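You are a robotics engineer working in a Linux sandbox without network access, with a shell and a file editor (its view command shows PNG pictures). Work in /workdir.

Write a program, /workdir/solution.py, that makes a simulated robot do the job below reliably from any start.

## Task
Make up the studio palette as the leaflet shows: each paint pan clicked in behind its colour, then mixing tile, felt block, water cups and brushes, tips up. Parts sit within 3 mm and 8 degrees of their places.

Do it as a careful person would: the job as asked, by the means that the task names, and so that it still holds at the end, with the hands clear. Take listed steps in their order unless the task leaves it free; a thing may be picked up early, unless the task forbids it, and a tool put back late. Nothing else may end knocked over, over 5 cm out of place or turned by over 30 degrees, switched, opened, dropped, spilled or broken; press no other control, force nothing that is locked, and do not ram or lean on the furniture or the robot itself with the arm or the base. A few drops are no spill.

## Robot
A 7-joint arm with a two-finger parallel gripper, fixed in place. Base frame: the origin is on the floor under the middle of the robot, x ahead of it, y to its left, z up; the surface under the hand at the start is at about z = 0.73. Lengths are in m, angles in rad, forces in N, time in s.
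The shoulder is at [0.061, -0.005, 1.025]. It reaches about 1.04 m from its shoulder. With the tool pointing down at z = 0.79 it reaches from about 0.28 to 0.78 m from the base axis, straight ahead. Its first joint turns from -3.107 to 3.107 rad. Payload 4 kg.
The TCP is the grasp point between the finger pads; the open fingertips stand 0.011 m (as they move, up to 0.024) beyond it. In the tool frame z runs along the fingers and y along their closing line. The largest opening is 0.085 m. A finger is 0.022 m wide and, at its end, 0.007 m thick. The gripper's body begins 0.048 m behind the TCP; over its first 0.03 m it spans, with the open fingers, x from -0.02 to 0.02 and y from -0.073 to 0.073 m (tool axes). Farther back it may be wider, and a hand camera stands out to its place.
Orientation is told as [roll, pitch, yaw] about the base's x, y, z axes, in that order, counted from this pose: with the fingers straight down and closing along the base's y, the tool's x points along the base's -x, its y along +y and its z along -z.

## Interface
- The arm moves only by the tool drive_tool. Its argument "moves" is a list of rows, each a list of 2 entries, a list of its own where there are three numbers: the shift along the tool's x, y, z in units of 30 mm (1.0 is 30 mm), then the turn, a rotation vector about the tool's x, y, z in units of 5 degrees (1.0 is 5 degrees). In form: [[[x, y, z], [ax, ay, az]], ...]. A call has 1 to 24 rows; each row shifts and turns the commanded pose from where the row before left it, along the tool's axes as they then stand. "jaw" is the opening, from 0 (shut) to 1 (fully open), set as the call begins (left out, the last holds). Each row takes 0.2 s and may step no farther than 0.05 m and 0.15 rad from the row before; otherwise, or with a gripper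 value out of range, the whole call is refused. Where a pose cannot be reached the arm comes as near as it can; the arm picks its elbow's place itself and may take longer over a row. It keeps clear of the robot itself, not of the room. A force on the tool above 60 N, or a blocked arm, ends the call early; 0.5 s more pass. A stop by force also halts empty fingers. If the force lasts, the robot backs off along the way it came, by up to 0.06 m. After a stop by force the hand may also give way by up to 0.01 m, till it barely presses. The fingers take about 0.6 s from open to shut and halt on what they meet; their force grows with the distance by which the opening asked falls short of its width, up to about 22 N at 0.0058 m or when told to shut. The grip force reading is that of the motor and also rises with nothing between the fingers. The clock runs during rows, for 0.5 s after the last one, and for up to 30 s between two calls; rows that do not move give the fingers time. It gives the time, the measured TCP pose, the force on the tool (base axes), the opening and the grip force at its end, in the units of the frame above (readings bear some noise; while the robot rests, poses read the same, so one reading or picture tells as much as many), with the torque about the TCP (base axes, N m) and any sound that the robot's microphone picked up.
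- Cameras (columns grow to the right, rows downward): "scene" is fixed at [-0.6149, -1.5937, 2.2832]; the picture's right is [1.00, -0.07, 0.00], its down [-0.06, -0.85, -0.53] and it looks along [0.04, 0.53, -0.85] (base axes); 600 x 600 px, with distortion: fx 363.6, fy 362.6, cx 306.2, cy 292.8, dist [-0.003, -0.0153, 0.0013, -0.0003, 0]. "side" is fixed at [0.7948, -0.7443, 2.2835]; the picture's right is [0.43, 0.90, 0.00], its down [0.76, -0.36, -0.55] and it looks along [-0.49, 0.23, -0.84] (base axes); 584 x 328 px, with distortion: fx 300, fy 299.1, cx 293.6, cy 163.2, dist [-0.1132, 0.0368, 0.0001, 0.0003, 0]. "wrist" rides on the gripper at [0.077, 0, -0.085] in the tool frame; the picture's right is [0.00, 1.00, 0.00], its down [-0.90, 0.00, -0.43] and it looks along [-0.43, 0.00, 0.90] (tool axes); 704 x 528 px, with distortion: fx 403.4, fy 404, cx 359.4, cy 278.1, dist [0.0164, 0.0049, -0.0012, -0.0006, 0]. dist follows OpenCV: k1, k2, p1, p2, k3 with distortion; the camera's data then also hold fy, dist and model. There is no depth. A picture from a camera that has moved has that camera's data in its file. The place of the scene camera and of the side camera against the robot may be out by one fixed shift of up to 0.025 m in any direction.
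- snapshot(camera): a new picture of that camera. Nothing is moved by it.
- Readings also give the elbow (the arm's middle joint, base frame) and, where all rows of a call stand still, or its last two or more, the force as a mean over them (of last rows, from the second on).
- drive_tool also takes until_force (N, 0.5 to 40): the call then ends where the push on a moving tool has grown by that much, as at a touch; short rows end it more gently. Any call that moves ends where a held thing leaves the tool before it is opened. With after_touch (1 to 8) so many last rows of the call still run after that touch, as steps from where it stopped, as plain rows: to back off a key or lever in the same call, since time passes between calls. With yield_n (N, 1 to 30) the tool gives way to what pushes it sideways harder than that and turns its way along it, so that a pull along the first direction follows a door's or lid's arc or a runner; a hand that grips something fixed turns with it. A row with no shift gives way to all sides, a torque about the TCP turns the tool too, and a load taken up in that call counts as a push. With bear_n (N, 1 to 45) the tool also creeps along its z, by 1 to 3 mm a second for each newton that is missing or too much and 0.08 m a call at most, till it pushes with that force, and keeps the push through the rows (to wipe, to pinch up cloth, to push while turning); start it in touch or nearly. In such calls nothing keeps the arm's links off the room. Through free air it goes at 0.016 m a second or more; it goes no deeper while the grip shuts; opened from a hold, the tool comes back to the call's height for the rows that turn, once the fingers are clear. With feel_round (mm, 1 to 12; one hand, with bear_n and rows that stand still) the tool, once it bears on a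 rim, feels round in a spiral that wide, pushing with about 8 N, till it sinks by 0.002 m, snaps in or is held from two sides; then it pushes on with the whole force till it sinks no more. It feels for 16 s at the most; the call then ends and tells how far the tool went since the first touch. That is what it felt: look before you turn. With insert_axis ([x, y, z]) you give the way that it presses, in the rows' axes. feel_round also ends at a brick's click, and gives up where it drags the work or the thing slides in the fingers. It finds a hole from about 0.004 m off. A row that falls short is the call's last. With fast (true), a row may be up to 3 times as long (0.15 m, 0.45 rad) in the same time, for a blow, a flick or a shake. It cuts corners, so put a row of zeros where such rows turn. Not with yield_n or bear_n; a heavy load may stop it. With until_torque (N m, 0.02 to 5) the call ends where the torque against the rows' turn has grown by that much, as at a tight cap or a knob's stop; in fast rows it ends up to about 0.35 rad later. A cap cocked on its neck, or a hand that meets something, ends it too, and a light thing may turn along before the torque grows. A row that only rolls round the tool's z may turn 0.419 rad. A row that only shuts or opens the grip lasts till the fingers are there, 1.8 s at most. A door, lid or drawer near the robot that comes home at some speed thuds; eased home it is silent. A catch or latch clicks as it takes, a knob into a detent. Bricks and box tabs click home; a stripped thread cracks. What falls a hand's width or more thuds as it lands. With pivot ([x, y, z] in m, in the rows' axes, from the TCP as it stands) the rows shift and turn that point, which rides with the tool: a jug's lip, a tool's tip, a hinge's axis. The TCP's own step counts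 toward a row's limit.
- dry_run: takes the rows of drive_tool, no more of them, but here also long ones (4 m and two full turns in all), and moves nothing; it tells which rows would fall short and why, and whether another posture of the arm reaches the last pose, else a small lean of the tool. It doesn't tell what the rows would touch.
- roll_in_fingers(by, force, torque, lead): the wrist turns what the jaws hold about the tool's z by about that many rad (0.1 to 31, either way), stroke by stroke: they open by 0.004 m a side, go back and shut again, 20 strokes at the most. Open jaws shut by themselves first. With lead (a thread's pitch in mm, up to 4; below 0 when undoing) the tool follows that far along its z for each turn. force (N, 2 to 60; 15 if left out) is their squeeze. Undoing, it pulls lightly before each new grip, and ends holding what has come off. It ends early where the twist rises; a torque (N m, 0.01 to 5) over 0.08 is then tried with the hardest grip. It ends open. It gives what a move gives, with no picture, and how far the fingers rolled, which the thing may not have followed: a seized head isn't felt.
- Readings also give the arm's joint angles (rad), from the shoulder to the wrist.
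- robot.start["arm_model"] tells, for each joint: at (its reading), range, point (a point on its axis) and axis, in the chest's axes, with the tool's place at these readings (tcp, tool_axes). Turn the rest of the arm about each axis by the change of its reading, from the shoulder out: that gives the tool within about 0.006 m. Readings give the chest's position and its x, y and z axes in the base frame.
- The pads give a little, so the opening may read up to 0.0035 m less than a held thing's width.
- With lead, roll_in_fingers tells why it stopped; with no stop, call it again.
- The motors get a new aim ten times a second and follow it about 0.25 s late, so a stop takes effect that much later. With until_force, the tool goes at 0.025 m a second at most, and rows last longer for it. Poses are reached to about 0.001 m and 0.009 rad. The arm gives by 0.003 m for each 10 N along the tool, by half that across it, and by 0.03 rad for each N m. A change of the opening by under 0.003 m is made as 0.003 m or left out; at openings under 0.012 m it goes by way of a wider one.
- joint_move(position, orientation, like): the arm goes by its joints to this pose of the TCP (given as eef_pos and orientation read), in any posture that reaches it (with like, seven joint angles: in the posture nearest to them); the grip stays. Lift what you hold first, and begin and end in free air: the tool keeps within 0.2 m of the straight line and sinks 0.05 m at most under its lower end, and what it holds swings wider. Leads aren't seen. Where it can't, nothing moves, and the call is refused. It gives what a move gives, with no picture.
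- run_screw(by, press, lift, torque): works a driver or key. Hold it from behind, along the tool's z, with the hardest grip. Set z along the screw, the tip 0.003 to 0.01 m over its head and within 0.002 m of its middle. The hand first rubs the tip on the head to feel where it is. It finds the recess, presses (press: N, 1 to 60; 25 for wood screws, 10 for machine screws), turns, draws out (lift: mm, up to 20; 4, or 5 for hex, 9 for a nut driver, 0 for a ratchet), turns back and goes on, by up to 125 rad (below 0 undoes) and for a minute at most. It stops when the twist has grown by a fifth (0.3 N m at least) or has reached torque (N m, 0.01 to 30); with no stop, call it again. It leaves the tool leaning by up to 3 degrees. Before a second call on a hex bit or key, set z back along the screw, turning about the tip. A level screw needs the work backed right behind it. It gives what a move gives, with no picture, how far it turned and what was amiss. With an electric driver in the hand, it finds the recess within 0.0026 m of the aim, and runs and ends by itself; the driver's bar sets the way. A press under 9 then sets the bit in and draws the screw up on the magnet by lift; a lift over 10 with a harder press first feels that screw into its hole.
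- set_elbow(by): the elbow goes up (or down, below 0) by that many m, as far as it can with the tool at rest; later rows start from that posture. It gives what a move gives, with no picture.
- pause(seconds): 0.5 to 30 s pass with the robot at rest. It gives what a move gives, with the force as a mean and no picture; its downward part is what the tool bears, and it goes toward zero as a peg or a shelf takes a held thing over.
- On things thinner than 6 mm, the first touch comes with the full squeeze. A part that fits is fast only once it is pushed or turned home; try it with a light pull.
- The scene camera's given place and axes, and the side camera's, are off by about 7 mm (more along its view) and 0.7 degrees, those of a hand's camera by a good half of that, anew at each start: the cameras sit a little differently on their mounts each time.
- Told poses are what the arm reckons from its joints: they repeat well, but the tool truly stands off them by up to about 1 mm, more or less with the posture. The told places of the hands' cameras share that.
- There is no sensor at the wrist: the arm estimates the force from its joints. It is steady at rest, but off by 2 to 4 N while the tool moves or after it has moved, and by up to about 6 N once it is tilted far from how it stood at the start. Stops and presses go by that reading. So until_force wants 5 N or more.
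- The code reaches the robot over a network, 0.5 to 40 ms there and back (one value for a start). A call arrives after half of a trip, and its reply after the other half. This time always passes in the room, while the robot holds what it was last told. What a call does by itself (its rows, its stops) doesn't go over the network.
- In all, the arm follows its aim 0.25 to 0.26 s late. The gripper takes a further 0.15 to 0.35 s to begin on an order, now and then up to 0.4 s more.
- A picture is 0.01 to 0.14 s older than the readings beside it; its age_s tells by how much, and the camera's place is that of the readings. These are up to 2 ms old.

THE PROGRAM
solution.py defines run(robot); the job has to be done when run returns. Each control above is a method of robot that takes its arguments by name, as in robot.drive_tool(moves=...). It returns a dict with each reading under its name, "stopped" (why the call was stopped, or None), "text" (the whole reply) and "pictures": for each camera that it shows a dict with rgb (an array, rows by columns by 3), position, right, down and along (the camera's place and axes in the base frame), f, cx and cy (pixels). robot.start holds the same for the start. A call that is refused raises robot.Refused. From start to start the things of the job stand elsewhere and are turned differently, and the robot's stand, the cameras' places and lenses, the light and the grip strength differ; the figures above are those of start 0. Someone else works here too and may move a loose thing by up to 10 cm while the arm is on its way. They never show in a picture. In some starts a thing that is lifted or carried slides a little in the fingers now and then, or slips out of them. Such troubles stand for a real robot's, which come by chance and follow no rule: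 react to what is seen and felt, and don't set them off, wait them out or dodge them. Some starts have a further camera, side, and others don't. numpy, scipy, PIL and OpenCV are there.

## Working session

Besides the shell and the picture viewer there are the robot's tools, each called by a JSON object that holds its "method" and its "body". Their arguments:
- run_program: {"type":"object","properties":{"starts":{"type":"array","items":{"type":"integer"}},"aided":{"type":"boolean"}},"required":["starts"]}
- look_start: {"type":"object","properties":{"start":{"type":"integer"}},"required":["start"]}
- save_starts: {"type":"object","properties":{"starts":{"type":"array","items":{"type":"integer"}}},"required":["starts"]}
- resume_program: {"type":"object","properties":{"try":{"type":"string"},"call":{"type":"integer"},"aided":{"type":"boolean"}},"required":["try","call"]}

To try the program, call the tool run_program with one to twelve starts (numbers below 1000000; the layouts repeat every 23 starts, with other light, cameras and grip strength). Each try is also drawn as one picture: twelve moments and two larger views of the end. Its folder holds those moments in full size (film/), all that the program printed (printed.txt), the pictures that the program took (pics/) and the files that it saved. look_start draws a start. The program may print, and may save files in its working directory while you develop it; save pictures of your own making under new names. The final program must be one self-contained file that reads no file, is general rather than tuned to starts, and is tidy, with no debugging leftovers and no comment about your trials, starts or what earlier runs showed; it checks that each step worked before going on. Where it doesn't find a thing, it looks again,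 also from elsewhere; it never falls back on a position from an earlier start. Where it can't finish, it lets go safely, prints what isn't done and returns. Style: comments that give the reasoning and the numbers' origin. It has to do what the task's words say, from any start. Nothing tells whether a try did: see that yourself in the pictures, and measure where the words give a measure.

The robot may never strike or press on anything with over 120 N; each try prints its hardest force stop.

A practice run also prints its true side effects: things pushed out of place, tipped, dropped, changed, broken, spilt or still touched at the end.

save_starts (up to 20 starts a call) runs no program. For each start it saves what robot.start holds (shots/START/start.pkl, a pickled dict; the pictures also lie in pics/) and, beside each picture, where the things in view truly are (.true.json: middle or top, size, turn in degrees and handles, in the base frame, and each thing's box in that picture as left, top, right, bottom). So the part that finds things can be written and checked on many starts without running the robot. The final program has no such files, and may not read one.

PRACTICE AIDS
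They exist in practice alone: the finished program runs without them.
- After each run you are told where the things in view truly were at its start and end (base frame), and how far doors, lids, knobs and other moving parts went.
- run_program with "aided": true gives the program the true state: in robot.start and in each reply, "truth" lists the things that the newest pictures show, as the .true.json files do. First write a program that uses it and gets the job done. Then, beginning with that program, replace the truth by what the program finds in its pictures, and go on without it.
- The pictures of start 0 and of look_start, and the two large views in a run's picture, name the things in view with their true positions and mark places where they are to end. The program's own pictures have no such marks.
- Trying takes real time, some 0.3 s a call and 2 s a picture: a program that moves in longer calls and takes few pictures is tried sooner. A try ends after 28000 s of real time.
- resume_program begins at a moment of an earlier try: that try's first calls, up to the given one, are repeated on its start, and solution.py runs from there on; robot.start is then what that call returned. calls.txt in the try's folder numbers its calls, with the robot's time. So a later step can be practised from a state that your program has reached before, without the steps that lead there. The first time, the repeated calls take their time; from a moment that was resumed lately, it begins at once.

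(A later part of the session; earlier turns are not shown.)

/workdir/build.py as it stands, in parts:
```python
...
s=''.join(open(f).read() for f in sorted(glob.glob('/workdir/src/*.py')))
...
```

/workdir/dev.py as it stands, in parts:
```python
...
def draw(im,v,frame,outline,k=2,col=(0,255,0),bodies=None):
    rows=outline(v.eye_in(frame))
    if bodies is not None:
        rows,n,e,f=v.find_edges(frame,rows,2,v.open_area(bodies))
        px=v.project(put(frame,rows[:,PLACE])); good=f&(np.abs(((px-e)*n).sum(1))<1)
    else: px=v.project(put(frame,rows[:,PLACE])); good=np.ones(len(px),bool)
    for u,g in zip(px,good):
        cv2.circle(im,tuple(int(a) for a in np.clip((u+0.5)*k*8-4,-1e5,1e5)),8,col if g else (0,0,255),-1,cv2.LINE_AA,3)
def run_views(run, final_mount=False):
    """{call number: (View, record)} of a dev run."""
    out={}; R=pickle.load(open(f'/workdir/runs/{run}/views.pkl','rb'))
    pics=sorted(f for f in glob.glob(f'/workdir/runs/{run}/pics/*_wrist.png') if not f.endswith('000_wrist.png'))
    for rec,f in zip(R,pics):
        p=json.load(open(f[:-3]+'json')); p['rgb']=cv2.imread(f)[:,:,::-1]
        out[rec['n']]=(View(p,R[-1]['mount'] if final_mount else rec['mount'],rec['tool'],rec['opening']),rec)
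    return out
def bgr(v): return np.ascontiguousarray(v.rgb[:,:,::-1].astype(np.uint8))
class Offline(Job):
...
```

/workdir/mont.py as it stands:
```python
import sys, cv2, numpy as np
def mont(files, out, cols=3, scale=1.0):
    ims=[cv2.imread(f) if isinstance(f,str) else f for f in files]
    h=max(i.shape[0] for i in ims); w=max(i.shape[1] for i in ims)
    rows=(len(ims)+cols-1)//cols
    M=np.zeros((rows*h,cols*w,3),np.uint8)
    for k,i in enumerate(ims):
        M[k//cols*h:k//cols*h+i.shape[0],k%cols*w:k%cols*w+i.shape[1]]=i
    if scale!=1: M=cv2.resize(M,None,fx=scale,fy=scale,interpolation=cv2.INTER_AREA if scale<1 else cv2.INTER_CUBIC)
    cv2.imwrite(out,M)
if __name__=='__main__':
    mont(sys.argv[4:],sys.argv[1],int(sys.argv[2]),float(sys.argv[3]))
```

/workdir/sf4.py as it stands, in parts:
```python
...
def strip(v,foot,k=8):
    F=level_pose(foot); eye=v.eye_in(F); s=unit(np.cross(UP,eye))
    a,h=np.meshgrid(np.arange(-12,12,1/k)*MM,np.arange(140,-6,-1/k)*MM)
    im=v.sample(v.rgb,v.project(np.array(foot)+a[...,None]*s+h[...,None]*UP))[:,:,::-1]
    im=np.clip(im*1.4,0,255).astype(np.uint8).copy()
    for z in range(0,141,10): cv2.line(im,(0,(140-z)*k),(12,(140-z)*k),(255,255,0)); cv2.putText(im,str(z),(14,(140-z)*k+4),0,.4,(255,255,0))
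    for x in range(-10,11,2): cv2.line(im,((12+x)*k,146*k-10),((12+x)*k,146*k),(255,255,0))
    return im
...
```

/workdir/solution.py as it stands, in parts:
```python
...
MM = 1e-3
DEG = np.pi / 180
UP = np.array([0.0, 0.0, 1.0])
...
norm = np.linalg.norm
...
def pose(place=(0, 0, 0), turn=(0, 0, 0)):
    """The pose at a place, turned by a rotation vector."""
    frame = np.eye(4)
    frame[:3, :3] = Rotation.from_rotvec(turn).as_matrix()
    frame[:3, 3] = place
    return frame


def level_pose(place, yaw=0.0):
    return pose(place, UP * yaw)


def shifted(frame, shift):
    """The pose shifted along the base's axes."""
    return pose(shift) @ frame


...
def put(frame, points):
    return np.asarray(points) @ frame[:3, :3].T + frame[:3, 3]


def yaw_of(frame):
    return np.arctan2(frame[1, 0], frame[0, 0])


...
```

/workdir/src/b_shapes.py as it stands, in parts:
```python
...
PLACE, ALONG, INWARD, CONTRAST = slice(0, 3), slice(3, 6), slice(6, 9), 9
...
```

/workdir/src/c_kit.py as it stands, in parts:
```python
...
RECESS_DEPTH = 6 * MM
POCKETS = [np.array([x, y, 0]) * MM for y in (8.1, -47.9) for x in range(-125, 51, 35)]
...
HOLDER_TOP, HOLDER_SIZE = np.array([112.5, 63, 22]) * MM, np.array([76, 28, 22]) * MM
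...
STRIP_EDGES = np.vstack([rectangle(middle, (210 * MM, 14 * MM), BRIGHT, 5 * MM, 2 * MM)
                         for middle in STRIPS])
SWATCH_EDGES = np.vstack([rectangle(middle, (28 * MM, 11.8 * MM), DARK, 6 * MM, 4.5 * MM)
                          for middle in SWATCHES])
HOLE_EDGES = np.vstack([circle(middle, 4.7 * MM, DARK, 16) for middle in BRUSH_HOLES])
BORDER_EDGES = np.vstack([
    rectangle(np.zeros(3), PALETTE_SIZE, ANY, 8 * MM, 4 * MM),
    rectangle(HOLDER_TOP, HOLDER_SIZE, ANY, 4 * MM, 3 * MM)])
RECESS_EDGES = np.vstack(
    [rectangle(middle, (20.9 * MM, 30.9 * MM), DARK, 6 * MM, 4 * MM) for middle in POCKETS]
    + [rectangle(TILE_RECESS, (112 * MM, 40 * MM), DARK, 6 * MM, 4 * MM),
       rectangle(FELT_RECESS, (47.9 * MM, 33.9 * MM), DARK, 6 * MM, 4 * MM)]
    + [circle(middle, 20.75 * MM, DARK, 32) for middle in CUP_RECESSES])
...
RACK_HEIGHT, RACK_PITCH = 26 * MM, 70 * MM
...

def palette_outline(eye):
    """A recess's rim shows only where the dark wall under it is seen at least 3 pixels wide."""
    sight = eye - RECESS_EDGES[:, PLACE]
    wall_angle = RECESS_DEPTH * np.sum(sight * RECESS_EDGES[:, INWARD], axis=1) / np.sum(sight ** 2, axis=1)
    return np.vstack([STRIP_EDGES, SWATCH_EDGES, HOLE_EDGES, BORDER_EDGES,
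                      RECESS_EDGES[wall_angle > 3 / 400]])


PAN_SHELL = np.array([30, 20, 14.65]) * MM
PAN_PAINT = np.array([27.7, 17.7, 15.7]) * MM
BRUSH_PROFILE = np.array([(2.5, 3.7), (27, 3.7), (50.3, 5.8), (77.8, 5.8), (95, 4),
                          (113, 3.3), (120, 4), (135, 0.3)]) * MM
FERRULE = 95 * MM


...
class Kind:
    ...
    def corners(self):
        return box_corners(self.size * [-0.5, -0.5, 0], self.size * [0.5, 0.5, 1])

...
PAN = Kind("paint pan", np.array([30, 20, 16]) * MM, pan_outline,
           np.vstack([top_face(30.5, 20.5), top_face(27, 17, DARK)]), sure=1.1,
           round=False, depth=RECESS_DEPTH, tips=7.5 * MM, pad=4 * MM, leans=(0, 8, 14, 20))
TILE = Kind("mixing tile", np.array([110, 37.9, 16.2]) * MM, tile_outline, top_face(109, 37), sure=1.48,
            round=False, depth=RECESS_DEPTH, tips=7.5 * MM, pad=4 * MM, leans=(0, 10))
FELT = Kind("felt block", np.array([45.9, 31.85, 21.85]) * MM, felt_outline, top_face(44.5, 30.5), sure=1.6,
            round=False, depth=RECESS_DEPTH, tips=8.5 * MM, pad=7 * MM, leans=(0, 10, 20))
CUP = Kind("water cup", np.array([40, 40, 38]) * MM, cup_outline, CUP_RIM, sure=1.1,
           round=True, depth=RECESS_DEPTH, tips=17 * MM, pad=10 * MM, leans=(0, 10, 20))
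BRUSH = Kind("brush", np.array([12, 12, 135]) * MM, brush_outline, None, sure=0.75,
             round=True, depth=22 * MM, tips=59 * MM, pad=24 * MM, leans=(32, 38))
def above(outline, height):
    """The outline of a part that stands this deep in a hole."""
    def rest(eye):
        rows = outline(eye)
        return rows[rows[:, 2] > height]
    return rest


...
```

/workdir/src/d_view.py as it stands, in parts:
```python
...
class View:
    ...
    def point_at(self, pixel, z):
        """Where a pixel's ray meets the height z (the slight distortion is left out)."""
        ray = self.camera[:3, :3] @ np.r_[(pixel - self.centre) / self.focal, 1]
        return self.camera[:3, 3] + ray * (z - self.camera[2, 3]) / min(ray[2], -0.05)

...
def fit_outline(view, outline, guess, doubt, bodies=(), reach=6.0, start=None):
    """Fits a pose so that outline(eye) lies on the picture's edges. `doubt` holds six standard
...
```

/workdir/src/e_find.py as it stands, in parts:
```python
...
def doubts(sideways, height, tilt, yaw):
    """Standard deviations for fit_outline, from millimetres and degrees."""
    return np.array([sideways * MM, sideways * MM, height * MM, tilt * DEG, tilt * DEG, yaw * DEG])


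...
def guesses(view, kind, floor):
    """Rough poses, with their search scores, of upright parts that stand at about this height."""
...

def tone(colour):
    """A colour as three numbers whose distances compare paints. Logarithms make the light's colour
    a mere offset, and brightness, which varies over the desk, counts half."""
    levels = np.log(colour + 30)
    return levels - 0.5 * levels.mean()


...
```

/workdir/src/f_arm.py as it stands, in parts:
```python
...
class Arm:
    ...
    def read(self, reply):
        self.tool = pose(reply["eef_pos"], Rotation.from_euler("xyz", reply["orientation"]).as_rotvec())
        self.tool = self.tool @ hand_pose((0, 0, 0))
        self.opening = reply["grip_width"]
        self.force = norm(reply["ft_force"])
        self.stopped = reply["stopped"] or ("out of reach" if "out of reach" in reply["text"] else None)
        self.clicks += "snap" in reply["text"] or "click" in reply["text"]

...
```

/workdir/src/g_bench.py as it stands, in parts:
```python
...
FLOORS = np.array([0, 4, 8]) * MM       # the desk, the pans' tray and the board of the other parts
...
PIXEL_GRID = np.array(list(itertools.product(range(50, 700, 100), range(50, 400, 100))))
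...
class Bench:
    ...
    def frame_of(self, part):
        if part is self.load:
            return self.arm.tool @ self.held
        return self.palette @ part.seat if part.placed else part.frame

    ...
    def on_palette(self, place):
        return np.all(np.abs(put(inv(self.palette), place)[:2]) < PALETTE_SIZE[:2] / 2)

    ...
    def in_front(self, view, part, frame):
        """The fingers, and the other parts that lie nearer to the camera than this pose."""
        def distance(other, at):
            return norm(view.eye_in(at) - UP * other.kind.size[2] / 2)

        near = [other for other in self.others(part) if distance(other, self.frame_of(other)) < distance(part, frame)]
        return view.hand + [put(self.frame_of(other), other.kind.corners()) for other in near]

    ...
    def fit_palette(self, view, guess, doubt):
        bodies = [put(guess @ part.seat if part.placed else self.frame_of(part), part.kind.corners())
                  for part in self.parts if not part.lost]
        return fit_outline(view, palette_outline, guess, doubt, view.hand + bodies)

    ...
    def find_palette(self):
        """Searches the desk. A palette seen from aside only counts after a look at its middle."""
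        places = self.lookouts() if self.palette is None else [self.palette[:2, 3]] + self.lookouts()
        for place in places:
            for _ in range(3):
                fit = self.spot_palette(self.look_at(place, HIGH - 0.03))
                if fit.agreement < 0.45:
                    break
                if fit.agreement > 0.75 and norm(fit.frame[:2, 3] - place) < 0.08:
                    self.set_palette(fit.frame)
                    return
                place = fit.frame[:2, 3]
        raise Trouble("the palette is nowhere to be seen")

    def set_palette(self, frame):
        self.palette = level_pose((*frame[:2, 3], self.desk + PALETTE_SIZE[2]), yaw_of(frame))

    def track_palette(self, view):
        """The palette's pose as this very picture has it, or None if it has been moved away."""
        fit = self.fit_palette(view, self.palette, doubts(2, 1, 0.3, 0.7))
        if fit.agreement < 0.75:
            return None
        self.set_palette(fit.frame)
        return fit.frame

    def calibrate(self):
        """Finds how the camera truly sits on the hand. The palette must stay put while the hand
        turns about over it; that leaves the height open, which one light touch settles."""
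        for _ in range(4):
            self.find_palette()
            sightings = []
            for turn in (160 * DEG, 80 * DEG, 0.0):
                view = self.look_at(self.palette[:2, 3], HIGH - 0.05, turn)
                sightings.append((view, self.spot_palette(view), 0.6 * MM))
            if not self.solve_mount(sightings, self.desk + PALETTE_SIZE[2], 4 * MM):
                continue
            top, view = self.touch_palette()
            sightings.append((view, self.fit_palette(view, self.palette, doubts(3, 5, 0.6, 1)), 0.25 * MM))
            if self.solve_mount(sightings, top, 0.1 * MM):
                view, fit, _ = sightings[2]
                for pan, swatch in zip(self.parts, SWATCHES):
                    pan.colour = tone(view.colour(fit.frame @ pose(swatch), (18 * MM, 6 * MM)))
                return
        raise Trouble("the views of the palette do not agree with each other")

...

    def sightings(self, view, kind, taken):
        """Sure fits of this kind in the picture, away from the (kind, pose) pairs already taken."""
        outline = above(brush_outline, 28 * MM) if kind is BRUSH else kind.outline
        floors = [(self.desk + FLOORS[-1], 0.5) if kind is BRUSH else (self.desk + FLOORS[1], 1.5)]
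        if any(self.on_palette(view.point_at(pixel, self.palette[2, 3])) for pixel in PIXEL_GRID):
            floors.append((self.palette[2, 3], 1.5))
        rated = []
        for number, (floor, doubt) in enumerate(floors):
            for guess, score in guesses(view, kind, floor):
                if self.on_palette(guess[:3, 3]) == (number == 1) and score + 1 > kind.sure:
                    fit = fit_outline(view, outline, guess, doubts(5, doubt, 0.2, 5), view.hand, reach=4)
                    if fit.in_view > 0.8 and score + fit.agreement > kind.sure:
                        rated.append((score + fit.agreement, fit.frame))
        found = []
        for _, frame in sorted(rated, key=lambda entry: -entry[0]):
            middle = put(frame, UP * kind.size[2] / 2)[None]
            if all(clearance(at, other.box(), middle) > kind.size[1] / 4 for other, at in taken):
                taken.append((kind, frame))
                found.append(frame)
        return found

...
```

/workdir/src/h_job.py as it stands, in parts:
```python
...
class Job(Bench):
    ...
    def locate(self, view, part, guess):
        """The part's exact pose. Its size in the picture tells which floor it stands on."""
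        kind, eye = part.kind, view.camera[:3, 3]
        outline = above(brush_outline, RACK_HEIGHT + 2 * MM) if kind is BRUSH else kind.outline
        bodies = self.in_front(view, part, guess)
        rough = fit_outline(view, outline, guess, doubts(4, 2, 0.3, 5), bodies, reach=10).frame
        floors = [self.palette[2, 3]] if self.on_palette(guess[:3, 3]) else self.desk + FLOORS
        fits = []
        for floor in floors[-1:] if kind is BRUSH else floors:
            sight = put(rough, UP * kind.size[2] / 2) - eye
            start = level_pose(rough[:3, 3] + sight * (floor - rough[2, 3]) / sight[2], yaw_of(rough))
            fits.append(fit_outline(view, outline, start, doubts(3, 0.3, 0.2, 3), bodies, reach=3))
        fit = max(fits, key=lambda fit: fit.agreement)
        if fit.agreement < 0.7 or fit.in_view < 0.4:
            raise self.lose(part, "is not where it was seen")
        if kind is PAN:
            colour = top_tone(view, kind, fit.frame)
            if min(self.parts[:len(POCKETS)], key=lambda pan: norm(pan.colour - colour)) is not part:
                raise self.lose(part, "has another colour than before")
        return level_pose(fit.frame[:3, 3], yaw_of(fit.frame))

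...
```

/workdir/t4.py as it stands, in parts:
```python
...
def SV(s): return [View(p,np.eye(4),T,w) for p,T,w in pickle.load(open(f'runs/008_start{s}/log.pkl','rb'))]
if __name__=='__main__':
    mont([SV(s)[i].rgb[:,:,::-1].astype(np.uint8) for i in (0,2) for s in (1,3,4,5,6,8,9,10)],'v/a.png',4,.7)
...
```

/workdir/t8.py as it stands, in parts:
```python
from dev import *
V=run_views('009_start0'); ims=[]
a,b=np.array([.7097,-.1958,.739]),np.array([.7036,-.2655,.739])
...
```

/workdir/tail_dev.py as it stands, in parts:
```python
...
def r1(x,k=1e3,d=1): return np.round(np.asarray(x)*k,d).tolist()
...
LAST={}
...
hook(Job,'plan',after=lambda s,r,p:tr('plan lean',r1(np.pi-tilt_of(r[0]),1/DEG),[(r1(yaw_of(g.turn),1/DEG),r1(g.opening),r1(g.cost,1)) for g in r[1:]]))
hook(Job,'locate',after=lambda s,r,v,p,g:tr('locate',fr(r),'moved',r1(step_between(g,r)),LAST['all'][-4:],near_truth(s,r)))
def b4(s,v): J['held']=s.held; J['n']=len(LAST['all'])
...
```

```bash
cd /workdir; cat > digest.py <<'E'
import sys,re,glob,ast,numpy as np
def L(s): return ast.literal_eval(s)
for d in sorted(glob.glob(f'runs/{sys.argv[1]}_start*'),key=lambda d:int(d.split('start')[1])):
    try: T=open(d+'/trace.txt').read().split('\n')
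    except FileNotFoundError: continue
    part='setup'; notes=[]; ag={'track':[],'locate':[],'load':[],'home':[],'spot':[]}; feels=[]; snaps=0; pics=0; t_first=None; slides=[]
    for l in T:
        if l.startswith('====='):
            part=l[6:].split(' real')[0].replace('paint ',''); 
            if t_first is None: t_first=(t,pics)
        m=re.match(r'  #(\d+) t([\d.]+)',l)
        if m: n,t=int(m[1]),float(m[2])
        if 'PICTURE' in l: pics+=1
        if 'feel_round' in l: feels.append(part.replace('pan ',''))
        snaps+='snap' in l
        if l.startswith('track'): ag['track'].append(float(re.search(r'ag ([\d.]+)',l)[1]))
        if l.startswith('is_home'):
            ag['home'].append((float(re.search(r'ag ([\d.]+)',l)[1]),part))
        if l.startswith('locate'):
            mv=L(re.search(r'moved (\[.*?\])',l)[1]); ag['locate'].append((max(L(re.search(r'moved \[.*?\] (\[.*?\])',l)[1])[1:]),part))
            if np.hypot(*mv[:2])>3.5: notes.append(f'{part} #{n} locate moved {mv}')
        if l.startswith('see_load'):
            a,b=re.findall(r'\[.*?\]',l)[:2]; a,b=L(a),L(b); ag['load'].append((b[0],part))
            if np.linalg.norm(a[:3])>1.6 or max(map(abs,a[3:]))>30 or len(b)>1: notes.append(f'{part} #{n} load {a} {b}')
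        if l.startswith('TROUBLE') or l.startswith('mount False') or 'heard' in l and 'snap' not in l or ' dry ' in l: notes.append(f'{part} #{n} '+l.strip()[:230])
        elif m and re.search(r'stopped|reach',l) and not re.search('touch|it sank',l): notes.append(f'{part} '+l.strip()[:260])
    print(d[5:],f'setup {t_first} end {t} snaps {snaps} feels {feels} min',{k:min(v) for k,v in ag.items() if v},T[-2])
    for x in notes[:int(sys.argv[2]) if len(sys.argv)>2 else 12]: print('    ',x)
E
python digest.py 012
```

```text
012_start1 setup (53.9, 7) end 460.7 snaps 12 feels ['1', 'mixing tile'] min {'track': 0.81, 'locate': (0.82, 'mixing tile'), 'load': (0.8, 'pan 10'), 'home': (0.91, 'water cup 2')} end real 1058s
     pan 10 #163 load [-1.8, 0.4, 2.9, 0.3, 1.6, -3.3] [0.8, 0.97, 0.4, 0.48, 0.97, 0.78, 0.8, 0.97, 0.97, 0.97]
     mixing tile #212 load [0.5, -0.1, -0.9, -2.7, 33.0, -0.8] [0.85]
012_start2 setup (82.8, 10) end 501.8 snaps 12 feels ['3', '6', '10'] min {'track': 0.81, 'locate': (0.81, 'water cup 1'), 'load': (0.62, 'mixing tile'), 'home': (0.9, 'water cup 2')} end real 1180s
     pan 7 #126 load [0.4, -0.0, 0.2, 2.1, -4.5, -0.5] [0.84, 0.9, 0.46, 0.32, 0.9, 0.69, 0.38, 0.89, 0.49, 0.45]
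     mixing tile #217 load [0.1, 0.4, -4.7, 3.3, 0.4, -2.2] [0.62, 0.93, 0.93, 0.93, 0.54, 0.57, 0.9, 0.83, 0.82, 0.9]
012_start3 setup (61.5, 8) end 462.8 snaps 12 feels [] min {'track': 0.81, 'locate': (0.86, 'water cup 1'), 'load': (0.72, 'pan 9'), 'home': (0.88, 'pan 8')} end real 1074s
     pan 9 #150 load [-1.7, 0.9, 3.3, 2.8, 4.1, -7.2] [0.72, 0.96, 0.26, 0.66, 0.96, 0.81, 0.27, 0.96, 0.96, 0.96]
     pan 10 #169 load [-1.8, 0.6, 3.1, -0.1, -5.0, -2.6] [0.73, 0.99, 0.8, 0.8, 0.99, 0.8, 0.81, 0.99, 0.99, 0.99]
012_start4 setup (85.4, 9) end 509.5 snaps 12 feels ['1', '3', '7'] min {'track': 0.83, 'locate': (0.82, 'water cup 1'), 'load': (0.89, 'water cup 1'), 'home': (0.9, 'water cup 1')} end real 1177s
```

```bash
cd /workdir; cat > part.sh <<'E'
# usage: part.sh run 'name' [cols]
awk -v p="===== $2 " 'index($0,"=====")==1{f=(index($0,p)==1)} f' runs/$1/trace.txt | sed -E 's/ j \[[^]]*\]//; s/until_force/uf/; s/drive //' | cut -c1-${3:-190}
E
chmod +x part.sh; ./part.sh 012_start1 'paint pan 10' | grep -E "locate|see_load|contact|track"; ./part.sh 012_start3 'paint pan 9' | grep -E "locate|see_load|contact|track"; ./part.sh 012_start2 'mixing tile'; grep -h "^track" runs/012_start1/trace.txt | awk '{print $(NF-2)}' | tr '\n' ' '; grep -h "^locate" runs/012_start[123]/trace.txt | sed -E 's/.*, ([0-9.]+)\], [-0-9.]+, [-0-9.]+\) moved \[[^]]*\] (\[[^]]*\]).*/\1 \2/' | paste - - - 
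```

```text
locate ([645.5, 304.5, 730.8], -0.3, 0.0) moved [1.8, -0.1, -4.0, -1.2, 0.2, -19.6] [0.91, 0.92, 0.89, 0.65] TRUE black paint pan [0.644, 0.304, 0.742] -90.0 0 [0.734, 0.75]
track d=[0.0, -0.3, -0.1, 1.5, 1.3, 0.8] ag 0.97 iv 0.49
see_load [-1.8, 0.4, 2.9, 0.3, 1.6, -3.3] [0.8, 0.97, 0.4, 0.48, 0.97, 0.78, 0.8, 0.97, 0.97, 0.97] TRUE black paint pan [0.512, 0.089, 0.788] -87.0 0 [0.779, 0.796]
contact foot rel seat [0.12, 0.45, 0.68]
contact foot rel seat [0.12, 0.45, 0.68]
track d=[0.2, 0.2, -0.0, 1.0, 1.0, 0.0] ag 0.97 iv 0.47
locate ([529.9, 360.8, 731.6], -0.2, 0.0) moved [1.3, -0.8, -1.3, -1.3, 0.7, -5.1] [0.97, 0.94, 0.93, 0.62] TRUE brown paint pan [0.528, 0.36, 0.742] -90.0 0 [0.734, 0.75]
track d=[-0.3, 0.2, 0.1, 0.5, 0.2, -0.1] ag 0.97 iv 0.44
see_load [-1.7, 0.9, 3.3, 2.8, 4.1, -7.2] [0.72, 0.96, 0.26, 0.66, 0.96, 0.81, 0.27, 0.96, 0.96, 0.96] TRUE brown paint pan [0.486, 0.125, 0.788] -86.0 0 [0.78, 0.796]
contact foot rel seat [-0.38, 0.12, 1.24]
contact foot rel seat [-0.38, 0.12, 1.24]
track d=[0.1, -0.0, -0.0, 0.4, 0.4, 0.2] ag 0.97 iv 0.44
===== mixing tile real 806s
plan lean 0.0 [(0.0, 49.9, 0.8), (0.0, 49.9, 4.3)]
  #211 t371.2 15 {'jaw': 0.59} [572.2, -208.8, 813.4] [0.1, -0.1, -87.5] F [-0.1, -0.8, 0.3] w 50.0 0.1 
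  #212 t372.1 2 {} [571.9, -208.6, 797.7] [0.1, -0.1, -87.4] F [0.4, -0.6, -0.5] w 50.0 0.1 
  #213 PICTURE
locate ([570.0, -210.8, 738.8], -87.3, 0.0) moved [1.9, -2.2, 8.5, -1.5, 0.1, -0.5] [1.0, 0.5, 0.57, 1.0] TRUE mixing tile [0.57, -0.211, 0.746] -87.0 0 [0.738, 0.754]
  #214 t374.6 9 {'uf': 8} [569.8, -210.8, 768.6] [0.1, -0.1, -87.3] F [-0.4, -0.1, 1.2] w 50.0 0.1 
  #215 t376.4 1 {'jaw': 0.0} [569.8, -210.9, 768.7] [0.1, -0.1, -87.4] F [-0.1, -0.1, 1.2] w 38.1 32.7 
  #216 t377.8 4 {} [570.6, -210.4, 806.6] [0.1, -0.1, -87.4] F [0.1, -1.1, -0.5] w 38.1 33.2 
  #217 t381.5 15 {} [593.4, 159.5, 806.5] [0.0, -0.1, -87.8] F [0.1, -0.8, -0.6] w 38.1 32.8 
  #218 PICTURE
track d=[-0.0, -0.8, 0.4, -2.1, 0.5, -6.0] ag 0.99 iv 0.19
see_load [0.1, 0.4, -4.7, 3.3, 0.4, -2.2] [0.62, 0.93, 0.93, 0.93, 0.54, 0.57, 0.9, 0.83, 0.82, 0.9] TRUE mixing tile [0.594, 0.159, 0.779] -88.0 0 [0.771, 0.787]
  #219 t383.5 5 {'uf': 8} [594.3, 159.2, 787.6] [0.0, -0.1, -87.8] F [0.1, 0.2, -0.1] w 38.1 33.3 
  #220 t386.5 12 {'uf': 6} [594.1, 159.2, 779.7] [0.0, 0.0, -87.8] F [-0.1, -0.3, 1.8] w 38.1 32.7 stopped in row 12: touch
contact foot rel seat [-0.27, 0.59, 0.43]
contact foot rel seat [-0.27, 0.59, 0.43]
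  #221 t387.6 1 {'jaw': 0.59} [594.0, 159.1, 779.7] [0.0, 0.0, -87.8] F [-0.2, -0.3, 1.6] w 50.4 0.0 
  #222 t388.9 4 {} [593.7, 159.8, 816.5] [0.0, 0.0, -87.8] F [1.4, -2.4, -0.5] w 50.4 0.0 
  #223 PICTURE
track d=[0.2, 0.6, -0.1, -2.8, 0.7, 5.6] ag 0.98 iv 0.22
is_home True d=[0.1, 0.2, 0.3, 0.1, 3.1, -3.4] ag 1.00 iv 1.00 TRUE mixing tile [0.594, 0.159, 0.752] -88.0 0 [0.744, 0.76]
0.95 0.96 0.94 0.95 0.97 0.97 0.94 0.93 0.95 0.97 0.94 0.93 0.98 0.98 0.96 0.95 0.96 0.97 0.97 0.97 0.98 0.99 0.98 0.98 1.00 0.99 0.94 0.94 0.97 0.94 0.94 0.95 0.85 0.82 0.83 0.81 734.1 [0.97, 0.88, 0.97, 0.71]	734.1 [0.96, 0.88, 0.96, 0.65]	734.2 [0.95, 0.83, 0.96, 0.68]
734.0 [0.98, 0.91, 0.96, 0.61]	734.1 [0.92, 0.88, 0.91, 0.64]	734.0 [0.99, 0.92, 0.99, 0.67]
734.2 [0.96, 0.87, 0.96, 0.78]	734.0 [0.96, 0.88, 0.95, 0.65]	734.0 [0.97, 0.92, 0.97, 0.66]
730.8 [0.91, 0.92, 0.89, 0.65]	734.0 [0.97, 0.91, 0.96, 0.63]	733.9 [0.97, 0.94, 0.95, 0.61]
738.2 [0.82, 0.47, 0.66, 0.82]	738.0 [1.0, 0.58, 0.59, 0.99]	738.1 [0.84, 0.47, 0.63, 0.84]
738.3 [0.84, 0.41, 0.59, 0.85]	738.2 [0.95, 0.91, 0.97, 0.97]	738.2 [0.82, 0.98, 0.96, 0.97]
734.5 [0.96, 0.88, 0.96, 0.68]	734.4 [0.96, 0.88, 0.95, 0.59]	734.5 [0.95, 0.84, 0.94, 0.63]
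734.4 [0.96, 0.89, 0.95, 0.61]	734.4 [0.93, 0.9, 0.92, 0.66]	734.3 [0.98, 0.94, 0.97, 0.61]
734.6 [0.97, 0.85, 0.96, 0.76]	734.4 [0.95, 0.87, 0.94, 0.59]	734.3 [0.96, 0.9, 0.93, 0.59]
731.1 [0.93, 0.9, 0.89, 0.57]	734.4 [0.97, 0.88, 0.96, 0.65]	734.5 [0.97, 0.89, 0.97, 0.66]
738.8 [1.0, 0.5, 0.57, 1.0]	738.6 [0.93, 0.51, 0.62, 0.92]	738.7 [0.8, 0.47, 0.53, 0.81]
738.8 [0.84, 0.38, 0.53, 0.84]	738.5 [0.95, 0.9, 0.94, 0.95]	738.5 [0.81, 0.94, 0.94, 0.95]
734.8 [1.0, 0.88, 1.0, 0.73]	734.8 [0.97, 0.85, 0.98, 0.66]	734.9 [0.95, 0.79, 0.95, 0.71]
734.8 [0.98, 0.86, 0.98, 0.71]	734.8 [0.96, 0.9, 0.95, 0.72]	734.9 [0.97, 0.91, 0.99, 0.75]
734.9 [0.97, 0.87, 0.97, 0.8]	734.8 [0.96, 0.86, 0.96, 0.67]	731.6 [0.97, 0.94, 0.93, 0.62]
731.4 [0.95, 0.94, 0.91, 0.67]	734.8 [0.98, 0.89, 0.97, 0.71]	734.9 [0.97, 0.85, 0.97, 0.74]
738.9 [0.99, 0.46, 0.6, 0.99]	739.0 [0.95, 0.51, 0.75, 0.95]	739.0 [0.86, 0.43, 0.57, 0.86]
738.9 [0.89, 0.41, 0.61, 0.89]	738.9 [0.97, 0.95, 0.96, 0.97]	738.9 [0.92, 0.95, 0.96, 0.98]
```

```bash
cd /workdir; cat > t9.py <<'E'
from dev import *
import re,sys,ast
def locates(run):
    V=run_views(run); n=None; name=None
    for l in open(f'runs/{run}/trace.txt'):
        if l.startswith('====='): name=l[6:].split(' real')[0]
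        if 'PICTURE' in l: n=int(l.split('#')[1].split()[0])
        if l.startswith('locate'):
            p,yaw,_=ast.literal_eval(re.search(r'\(.*?\)',l)[0]); v,rec=V[n]; b=Offline(rec); b.rack=None
            yield v,b,next(q for q in b.parts if q.name==name),level_pose(np.array(p)*MM,yaw*DEG)
if __name__=='__main__':
  for run in ['009_start0']+[f'012_start{s}' for s in (1,2,3,4)]:
    out=[]
    for v,b,p,F in locates(run):
        if p.kind is BRUSH: continue
        fl=b.desk+(.004 if p.kind is PAN else .008); s=put(F,UP*.008)-v.camera[:3,3]
        F=shifted(F,s*(fl-F[2,3])/s[2])
        f=fit_outline(v,p.kind.outline,F,doubts(5,5,.2,3),b.in_front(v,p,F),reach=3)
        out.append(round((f.frame[2,3]-fl)*1e3,1))
    print(run,round(b.desk*1e3,1),*out)
E
python t9.py
```

```text
009_start0 731.0 -0.8 -0.4 -0.1 -0.5 0.5 -0.5 -0.4 -0.8 -1.3 -1.5 -1.1 -0.4 -0.1 0.0 0.3 -0.0
012_start1 730.3 -0.7 -0.7 -0.5 -1.1 -1.0 -1.1 -0.5 -0.9 -1.4 -1.6 -0.9 -1.5 -0.2 -0.6 -0.4 -0.2
012_start2 730.7 -0.7 -1.1 -0.7 -1.0 -1.1 -1.5 -0.3 -0.9 -1.4 -1.7 -0.9 -0.9 0.2 -0.3 0.1 0.3
012_start3 731.0 -0.5 -0.7 -0.2 -0.5 -0.6 -0.8 -0.3 -0.5 -1.6 -1.8 -0.5 -0.4 -0.1 0.0 0.1 -0.2
012_start4 731.0 -0.2 -0.6 -0.4 -0.6 -0.6 -0.9 -0.2 -0.3 -1.1 -0.8 -0.8 -0.5 0.0 0.0 0.4 0.2
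```

```bash
cd /workdir; for s in 2 4; do sed '/=====/q' runs/012_start$s/trace.txt | grep -vE "^part paint" | sed -E 's/ j \[[^]]*\]//; s/F \[.*//' | grep -E -B1 "PICT|spot|mount|part" | grep -vE "^--|PICT" | cut -c1-130; done; cat > t8.py <<'E'
from dev import *
V=run_views('012_start1'); ims=[]
for n in [k for k in V if k>255]:
    v,rec=V[n]; b=Offline(rec)
    f=b.fit_palette(v,b.palette,doubts(2,1,.3,.7)); 
    if f.in_view<.1: continue
    im=bgr(v); draw(im,v,f.frame,palette_outline,1,bodies=v.hand+[put(b.frame_of(p),p.kind.corners()) for p in b.parts]); ims.append(im); print(n,round(f.agreement,2),round(f.in_view,2))
mont(ims[:6],'v/a.png',3,.9)
E
python t8.py
```

```text
  #3 t19.9 drive 8 {} [602.8, 20.4, 920.4] [0.1, -0.1, -12.8] 
spot_palette ([454.3, 136.7, 741.1], 91.5, 0.1) 0.77 0.31
  #5 t24.5 drive 7 {'jaw': 0.82} [457.7, 136.3, 920.5] [-0.1, -0.2, 1.6] 
spot_palette ([545.1, 64.2, 740.8], -88.5, 0.4) 0.89 0.89
  #7 t28.7 drive 5 {'jaw': 0.82} [548.4, 63.3, 920.3] [0.0, 0.3, -8.5] 
spot_palette ([544.4, 64.0, 741.1], -88.5, 0.4) 0.94 0.98
  #10 t37.6 drive 2 {} [536.0, 61.7, 900.3] [-0.3, -0.1, -168.1] 
spot_palette ([532.4, 77.5, 740.7], -88.5, 0.4) 0.87 0.97
  #12 t43.5 drive 13 {'jaw': 0.82} [545.2, 55.3, 899.6] [0.0, -0.2, -88.3] 
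spot_palette ([532.9, 66.0, 740.8], -88.4, 0.4) 0.89 0.8
  #14 t49.3 drive 13 {'jaw': 0.82} [553.2, 62.8, 900.0] [0.1, 0.0, -8.1] 
spot_palette ([544.6, 64.4, 740.8], -88.5, 0.4) 0.96 0.94
mount True [5.4, -2.1, -10.2, -1.6, 5.6, 1.4] top 750.0 ([539.6, 72.0, 749.1], -88.4, 0.0) [[0.0, -0.0, -0.1, -3.7, -0.3, -0.1], [
  #17 t56.0 drive 6 {} [518.3, -5.6, 803.1] [0.1, 0.0, -5.6] 
  #19 t59.8 drive 23 {'until_force': 6} [518.3, -5.0, 774.2] [0.1, 0.0, -5.6] 
mount True [5.4, -1.6, -11.6, -1.9, 6.6, -2.2] top 750.7 ([539.7, 71.9, 750.7], -88.2, 0.0) [[0.1, -0.1, -0.2, -4.0, 0.4, -0.2], [
  #21 t64.7 drive 9 {'jaw': 0.82} [575.0, 333.9, 951.2] [0.1, 0.0, 14.9] 
  #23 t75.1 drive 15 {'jaw': 0.82} [581.4, -257.2, 950.8] [0.0, 0.1, -39.0] 
  #25 t82.8 drive 11 {'jaw': 0.82} [609.2, -196.7, 950.5] [-0.3, 0.2, -103.3] 
part mixing tile False ([572.1, -208.9, 730.3], -87.3, 0.1) TRUE mixing tile [0.57, -0.211, 0.746] -87.0 0 [0.738, 0.754]
part felt block False ([511.2, -213.1, 737.0], -87.2, 0.0) TRUE felt blotting block [0.511, -0.214, 0.749] -87.0 0 [0.738, 0.76]
part water cup 1 False ([629.7, -167.3, 737.3], -1.4, 0.1) TRUE water cup [0.629, -0.168, 0.757] -87.0 0 [0.738, 0.776]
part water cup 2 False ([633.4, -247.5, 737.2], 3.2, 0.1) TRUE water cup [0.632, -0.248, 0.757] -87.0 0 [0.738, 0.776]
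part brush 1 False ([692.0, -169.5, 738.5], 0.1, 0.0) TRUE mop brush [0.692, -0.17, 0.805] -87.0 0 [0.738, 0.873]
part brush 2 False ([694.8, -239.3, 738.5], 0.0, 0.1) TRUE mop brush [0.695, -0.24, 0.805] -87.0 0 [0.738, 0.873]
  #3 t19.2 drive 6 {} [602.6, 19.8, 919.4] [-0.1, 0.1, -13.1] 
spot_palette ([546.4, -35.0, 750.6], -90.4, 0.2) 0.94 0.72
  #7 t29.4 drive 2 {} [537.4, -35.4, 900.3] [0.0, 0.2, -178.7] 
spot_palette ([540.9, -34.7, 750.8], -90.4, 0.3) 0.88 0.98
  #9 t35.6 drive 13 {'jaw': 0.82} [544.9, -43.4, 900.2] [0.0, -0.2, -98.8] 
spot_palette ([543.5, -37.5, 750.6], -90.3, 0.2) 0.95 0.75
  #11 t42.3 drive 13 {'jaw': 0.82} [554.5, -37.4, 900.5] [0.0, 0.0, -18.6] 
spot_palette ([546.4, -35.1, 750.8], -90.4, 0.2) 0.97 0.84
mount True [-1.1, -2.7, -1.2, -0.5, 3.4, 1.7] top 750.0 ([543.7, -34.5, 750.6], -90.4, 0.0) [[-0.1, 0.0, 0.1, -0.5, 1.9, -0.6], [0
  #14 t47.8 drive 6 {} [520.2, -111.6, 804.5] [0.1, -0.2, -17.1] 
  #16 t51.5 drive 23 {'until_force': 6} [520.5, -110.9, 774.5] [0.1, -0.2, -17.0] 
mount True [-0.8, -2.4, -1.3, 0.0, 1.4, 4.6] top 751.0 ([543.6, -34.5, 751.0], -90.6, 0.0) [[-0.2, 0.0, -0.0, 0.0, 2.4, -0.8], [0.
  #18 t56.8 drive 11 {'jaw': 0.82} [574.5, 334.0, 951.7] [-0.1, 0.1, 15.0] 
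  #21 t65.1 drive 2 {} [605.7, 263.7, 951.6] [0.0, 0.1, -61.7] 
  #24 t76.3 drive 5 {} [621.7, 262.3, 881.2] [0.2, 0.0, 8.3] 
  #28 t85.4 drive 2 {} [581.2, -257.3, 951.3] [0.2, 0.0, -38.7] 
part mixing tile False ([584.3, -316.5, 736.0], 83.1, 0.1) TRUE mixing tile [0.583, -0.314, 0.746] -97.0 0 [0.738, 0.754]
part felt block False ([509.4, -313.1, 737.1], -0.2, 0.0) TRUE felt blotting block [0.509, -0.312, 0.749] 180.0 0 [0.738, 0.76]
part water cup 1 False ([649.4, -282.7, 738.2], 0.1, 0.1) TRUE water cup [0.649, -0.282, 0.757] -97.0 0 [0.738, 0.776]
part water cup 2 False ([639.6, -362.5, 737.9], -1.0, 0.0) TRUE water cup [0.639, -0.362, 0.757] -97.0 0 [0.738, 0.776]
part brush 1 False ([710.9, -295.3, 738.8], 0.0, 0.1) TRUE mop brush [0.711, -0.295, 0.805] -97.0 0 [0.738, 0.873]
part brush 2 False ([702.2, -364.8, 738.8], 0.1, 0.1) TRUE mop brush [0.702, -0.364, 0.805] -97.0 0 [0.738, 0.873]
256 0.94 0.22
261 0.95 0.28
270 0.85 0.16
275 0.82 0.11
285 0.83 0.11
293 0.96 0.54
```

View /workdir/v/a.png

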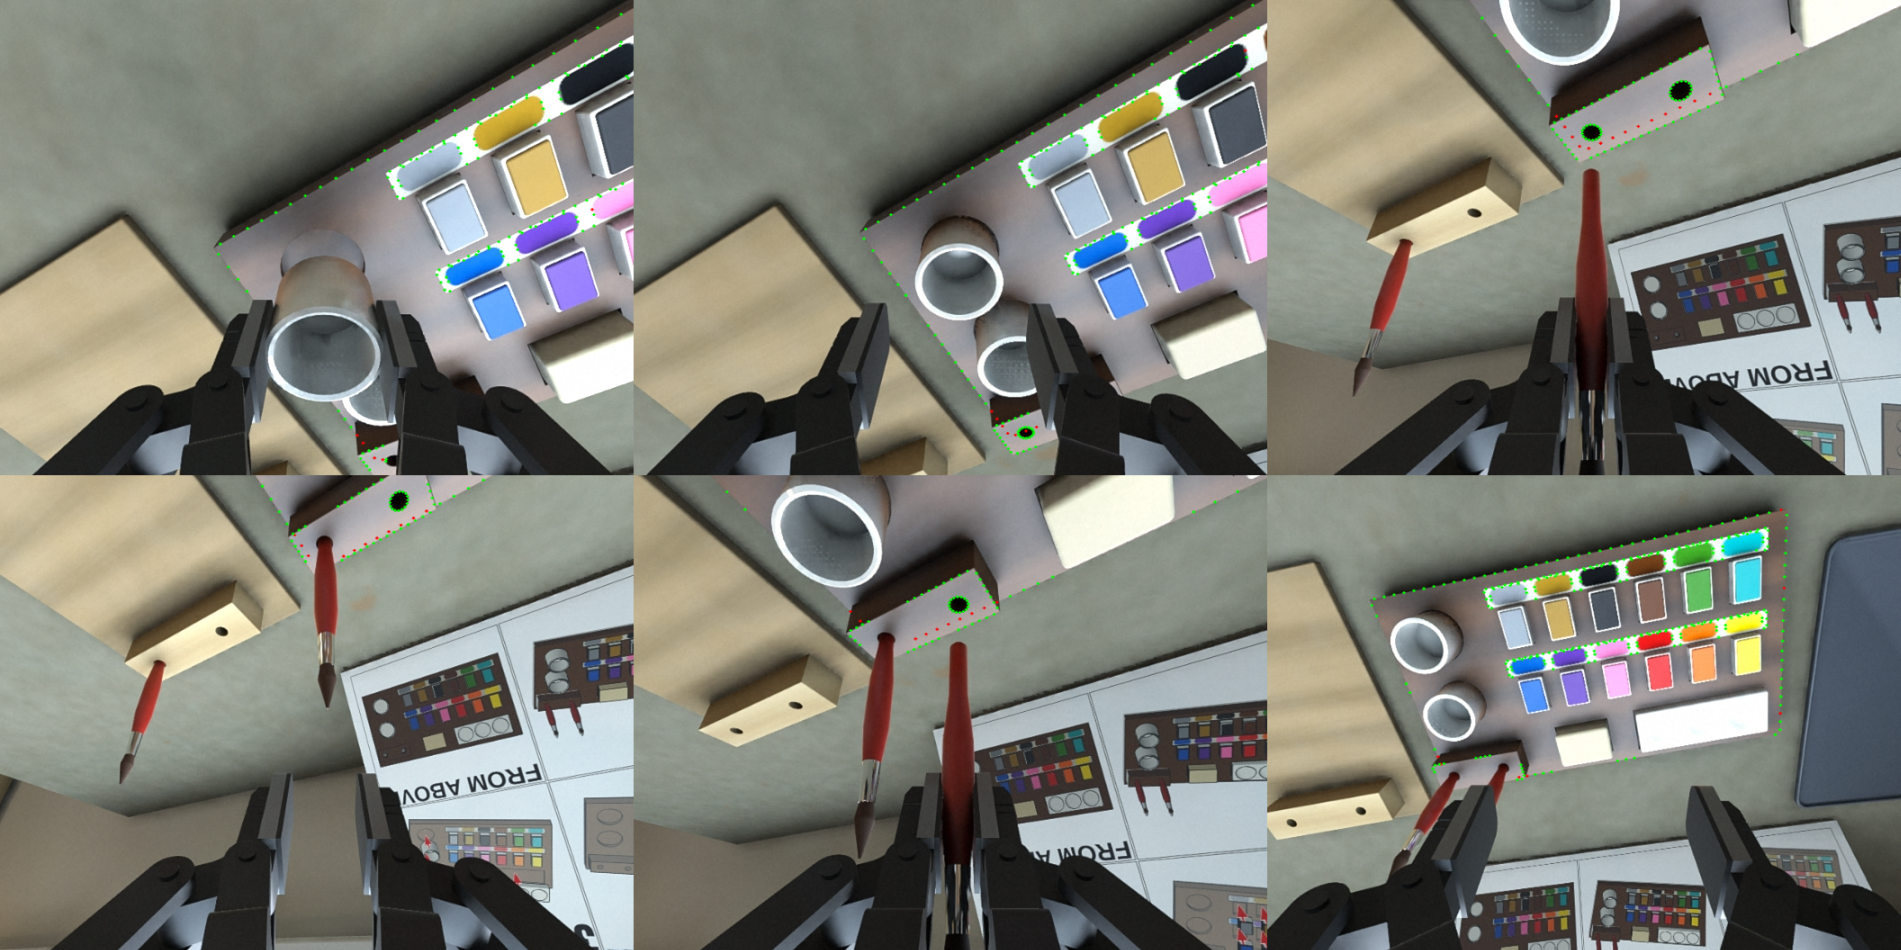

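```bash
cd /workdir; cat > ed.py <<'E'
def sub(f,a,b):
    f='/workdir/'+f; s=open(f).read(); assert s.count(a)==1,(f,a,s.count(a)); open(f,'w').write(s.replace(a,b))
def span(f,a,b,new):
    f='/workdir/'+f; s=open(f).read(); i=s.index(a); j=s.index(b,i); open(f,'w').write(s[:i]+new+s[j:])
E
python - <<'E'
from ed import *
k='src/c_kit.py'; g='src/g_bench.py'; h='src/h_job.py'
span(k,'def palette_outline','PAN_SHELL =','''def palette_outline(eye):
    """A recess's rim shows only where the dark wall under it is seen at least 3 pixels wide, and
    the brush holder hides what lies behind it."""
    sight = eye - RECESS_EDGES[:, PLACE]
    wall_angle = RECESS_DEPTH * np.sum(sight * RECESS_EDGES[:, INWARD], axis=1) / np.sum(sight ** 2, axis=1)
    rows = np.vstack([STRIP_EDGES, SWATCH_EDGES, HOLE_EDGES, BORDER_EDGES, RECESS_EDGES[wall_angle > 3 / 400]])
    hidden = np.zeros(len(rows), bool)
    for height in np.linspace(0, HOLDER_TOP[2], 4):
        crossing = rows[:, :2] + (eye[:2] - rows[:, :2]) * height / eye[2]
        hidden |= np.all(np.abs(crossing - HOLDER_TOP[:2]) < HOLDER_SIZE[:2] / 2 + MM, axis=1)
    return rows[~hidden | (rows[:, 2] > MM)]


''')
sub(k,'PAN_SHELL = np.array([30, 20, 14.65]) * MM','PAN_SHELL = np.array([29.85, 19.9, 14.6]) * MM')
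sub(k,'PAN_PAINT = np.array([27.7, 17.7, 15.7]) * MM','PAN_PAINT = np.array([27.45, 17.5, 15.7]) * MM')
sub(g,"if fit.agreement > 0.75 and norm(fit.frame[:2, 3] - place) < 0.08:","if fit.agreement > 0.75 and fit.in_view > 0.55 and norm(fit.frame[:2, 3] - place) < 0.08:")
span(g,'    def track_palette','    def calibrate','''    def track_palette(self, view):
        """The palette's pose as this very picture has it, or None if it has been moved away. A
        middling fit has to beat those one swatch to either side."""
        fit = self.fit_palette(view, self.palette, doubts(2, 1, 0.3, 0.7))
        if fit.agreement < 0.85:
            beside = [self.palette @ pose(side * (POCKETS[1] - POCKETS[0])) for side in (-1, 1)]
            rivals = [self.fit_palette(view, guess, doubts(2, 1, 0.3, 0.7)).agreement for guess in beside]
            if fit.agreement < max(0.65, *rivals):
                return None
        self.set_palette(fit.frame)
        return fit.frame

''')
span(g,'    def sightings','        found = []','''    def floors_at(self, place, kind):
        """The heights at which a part may stand there. A brush stands only in its rack."""
        if self.on_palette(place):
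            return [self.palette[2, 3]]
        return self.desk + (FLOORS[-1:] if kind is BRUSH else FLOORS)

    def sightings(self, view, kind, taken):
        """Sure fits of this kind in the picture, away from the (kind, pose) pairs already taken."""
        levels = [self.desk + FLOORS[-1 if kind is BRUSH else 1]]
        if any(self.on_palette(view.point_at(pixel, self.palette[2, 3])) for pixel in PIXEL_GRID):
            levels.append(self.palette[2, 3])
        rated = []
        for number, level in enumerate(levels):
            for guess, score in guesses(view, kind, level):
                if self.on_palette(guess[:3, 3]) == (number == 1) and score + 1 > kind.sure:
                    floors = [level] if kind is PAN else self.floors_at(guess[:3, 3], kind)
                    fit = max((fit_standing(view, kind, guess, floor, view.hand) for floor in floors),
                              key=lambda fit: fit.agreement)
                    if fit.in_view > 0.8 and score + fit.agreement > kind.sure:
                        rated.append((score + fit.agreement, fit.frame))
''')
sub('src/e_find.py','def tone(colour):','''def loose_outline(kind):
    """What shows of a part that waits to be taken."""
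    return above(brush_outline, RACK_HEIGHT + 2 * MM) if kind is BRUSH else kind.outline


def fit_standing(view, kind, guess, floor, bodies):
    """Fits an upright part on a floor, beginning where the guess's line of sight meets that floor."""
    sight = put(guess, UP * kind.size[2] * 0.7) - view.camera[:3, 3]
    start = level_pose(guess[:3, 3] + sight * (floor - guess[2, 3]) / sight[2], yaw_of(guess))
    return fit_outline(view, loose_outline(kind), start, doubts(4, 0.3, 0.2, 4), bodies, reach=4)


def tone(colour):''')
span(h,'        kind, eye = part.kind','        if fit.agreement < 0.7 or','''        kind, bodies = part.kind, self.in_front(view, part, guess)
        rough = fit_outline(view, loose_outline(kind), guess, doubts(4, 2, 0.3, 5), bodies, reach=10).frame
        fits = [fit_standing(view, kind, rough, floor, bodies) for floor in self.floors_at(guess[:3, 3], kind)]
        best = max(fits, key=lambda fit: fit.agreement).frame
        free = fit_outline(view, loose_outline(kind), best, doubts(5, 5, 0.2, 3), bodies, reach=3).frame
        fit = min(fits, key=lambda fit: abs(fit.frame[2, 3] - free[2, 3]))
''')
sub('tail_dev.py',"LAST['all'][-4:],","LAST['all'][-5:],r1(LAST['f'].frame[2,3]-r[2,3]),")
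E
python t9.py; cat > t8.py <<'E'
from dev import *
import time
for run in ['012_start1','012_start2','012_start3','012_start4']:
    V=run_views(run)
    print(run,[round(Offline(r).fit_palette(v,r['palette'],doubts(2,1,.3,.7)).agreement,2).item() for n,(v,r) in list(V.items())[-9:]])
    for n,(v,r) in list(V.items())[:10]:
        if r['parts'][0][3] is None or r['parts'][0][0] is not None: continue
        b=Offline(r); t=time.time(); taken=[]
        print('  ',n,[(K.name[-4:],[round(f[2,3]*1e3) for f in b.sightings(v,K,taken)]) for K in (TILE,CUP,FELT,BRUSH,PAN)],round(time.time()-t,1))
E
python t8.py; python build.py tail_dev.py
```

```text
009_start0 731.0 0.2 0.5 0.7 0.4 1.4 0.3 0.6 0.0 -0.5 -0.5 -0.2 0.5 -0.1 0.0 0.3 -0.0
012_start1 730.3 0.2 0.2 0.3 -0.1 -0.0 -0.2 0.5 -0.0 -0.5 -0.7 -0.0 -0.6 -0.2 -0.6 -0.4 -0.2
012_start2 730.7 0.2 -0.2 0.1 -0.1 -0.2 -0.5 0.7 -0.0 -0.5 -0.7 0.0 0.0 0.2 -0.3 0.1 0.3
012_start3 731.0 0.4 0.2 0.6 0.4 0.4 0.1 0.7 0.3 -0.7 -0.8 0.4 0.6 -0.1 0.0 0.1 -0.2
012_start4 731.0 0.7 0.3 0.4 0.3 0.3 -0.0 0.7 0.5 -0.2 0.0 0.1 0.4 0.0 0.0 0.4 0.2Traceback (most recent call last):
  File "/workdir/t8.py", line 5, in <module>
    print(run,[round(Offline(r).fit_palette(v,r['palette'],doubts(2,1,.3,.7)).agreement,2).item() for n,(v,r) in list(V.items())[-9:]])
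               ^^^^^^^^^^^^^^^^^^^^^^^^^^^^^^^^^^^^^^^^^^^^^^^^^^^^^^^^^^^^^^^^^^^^^^^^^^^^^^^^
AttributeError: 'float' object has no attribute 'item'
```

```bash
cd /workdir; sed -i 's/round(Offline(r).fit_palette(v,r\[.palette.\],doubts(2,1,.3,.7)).agreement,2).item()/round(float(Offline(r).fit_palette(v,r["palette"],doubts(2,1,.3,.7)).agreement),2)/' t8.py; python t8.py
```

```text
012_start1 [0.97, 0.98, 0.0, 0.98, 0.98, 0.0, 0.96, 0.97, 0.97]
   18 [('tile', []), (' cup', []), ('lock', []), ('rush', []), (' pan', [734, 734, 734, 734, 734, 734, 734, 734, 734, 734, 734, 734])] 4.1
   20 [('tile', [738]), (' cup', [738, 738]), ('lock', [738]), ('rush', [738, 738]), (' pan', [])] 5.4
012_start2 [0.97, 0.98, 0.0, 0.98, 0.97, 0.0, 0.96, 0.98, 0.93]
   22 [('tile', []), (' cup', []), ('lock', []), ('rush', []), (' pan', [735, 735, 735, 735, 735, 735, 735, 735, 735, 735, 735, 735])] 5.3
   24 [('tile', [731]), (' cup', [739, 739]), ('lock', [739]), ('rush', [739]), (' pan', [])] 6.2
   26 [('tile', [735]), (' cup', [739, 739]), ('lock', [735]), ('rush', [739]), (' pan', [])] 5.7
012_start3 [0.98, 0.98, 0.0, 0.96, 0.96, 0.0, 0.97, 0.96, 0.97]
   18 [('tile', []), (' cup', []), ('lock', []), ('rush', []), (' pan', [735, 735, 735, 735, 735, 735, 735, 735, 735, 735, 735, 735])] 4.4
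   20 [('tile', [735]), (' cup', [739, 739]), ('lock', [739]), ('rush', [739]), (' pan', [])] 5.4
   22 [('tile', [735]), (' cup', [739, 739]), ('lock', [739]), ('rush', [739]), (' pan', [])] 4.7
012_start4 [0.98, 0.99, 0.0, 0.97, 0.97, 0.0, 0.95, 0.96, 0.95]
   19 [('tile', []), (' cup', []), ('lock', []), ('rush', []), (' pan', [735, 735, 735, 735, 735, 735, 735, 735, 735, 735, 735])] 2.7
   22 [('tile', []), (' cup', []), ('lock', []), ('rush', []), (' pan', [735, 735, 735, 735, 735, 735, 735, 735, 735, 735, 735, 735])] 5.2
   25 [('tile', []), (' cup', []), ('lock', []), ('rush', []), (' pan', [735, 735, 735, 735, 735, 735, 735, 735, 735, 735])] 4.2
   29 [('tile', [735]), (' cup', [739, 739]), ('lock', [735]), ('rush', [739, 739]), (' pan', [])] 5.4
```

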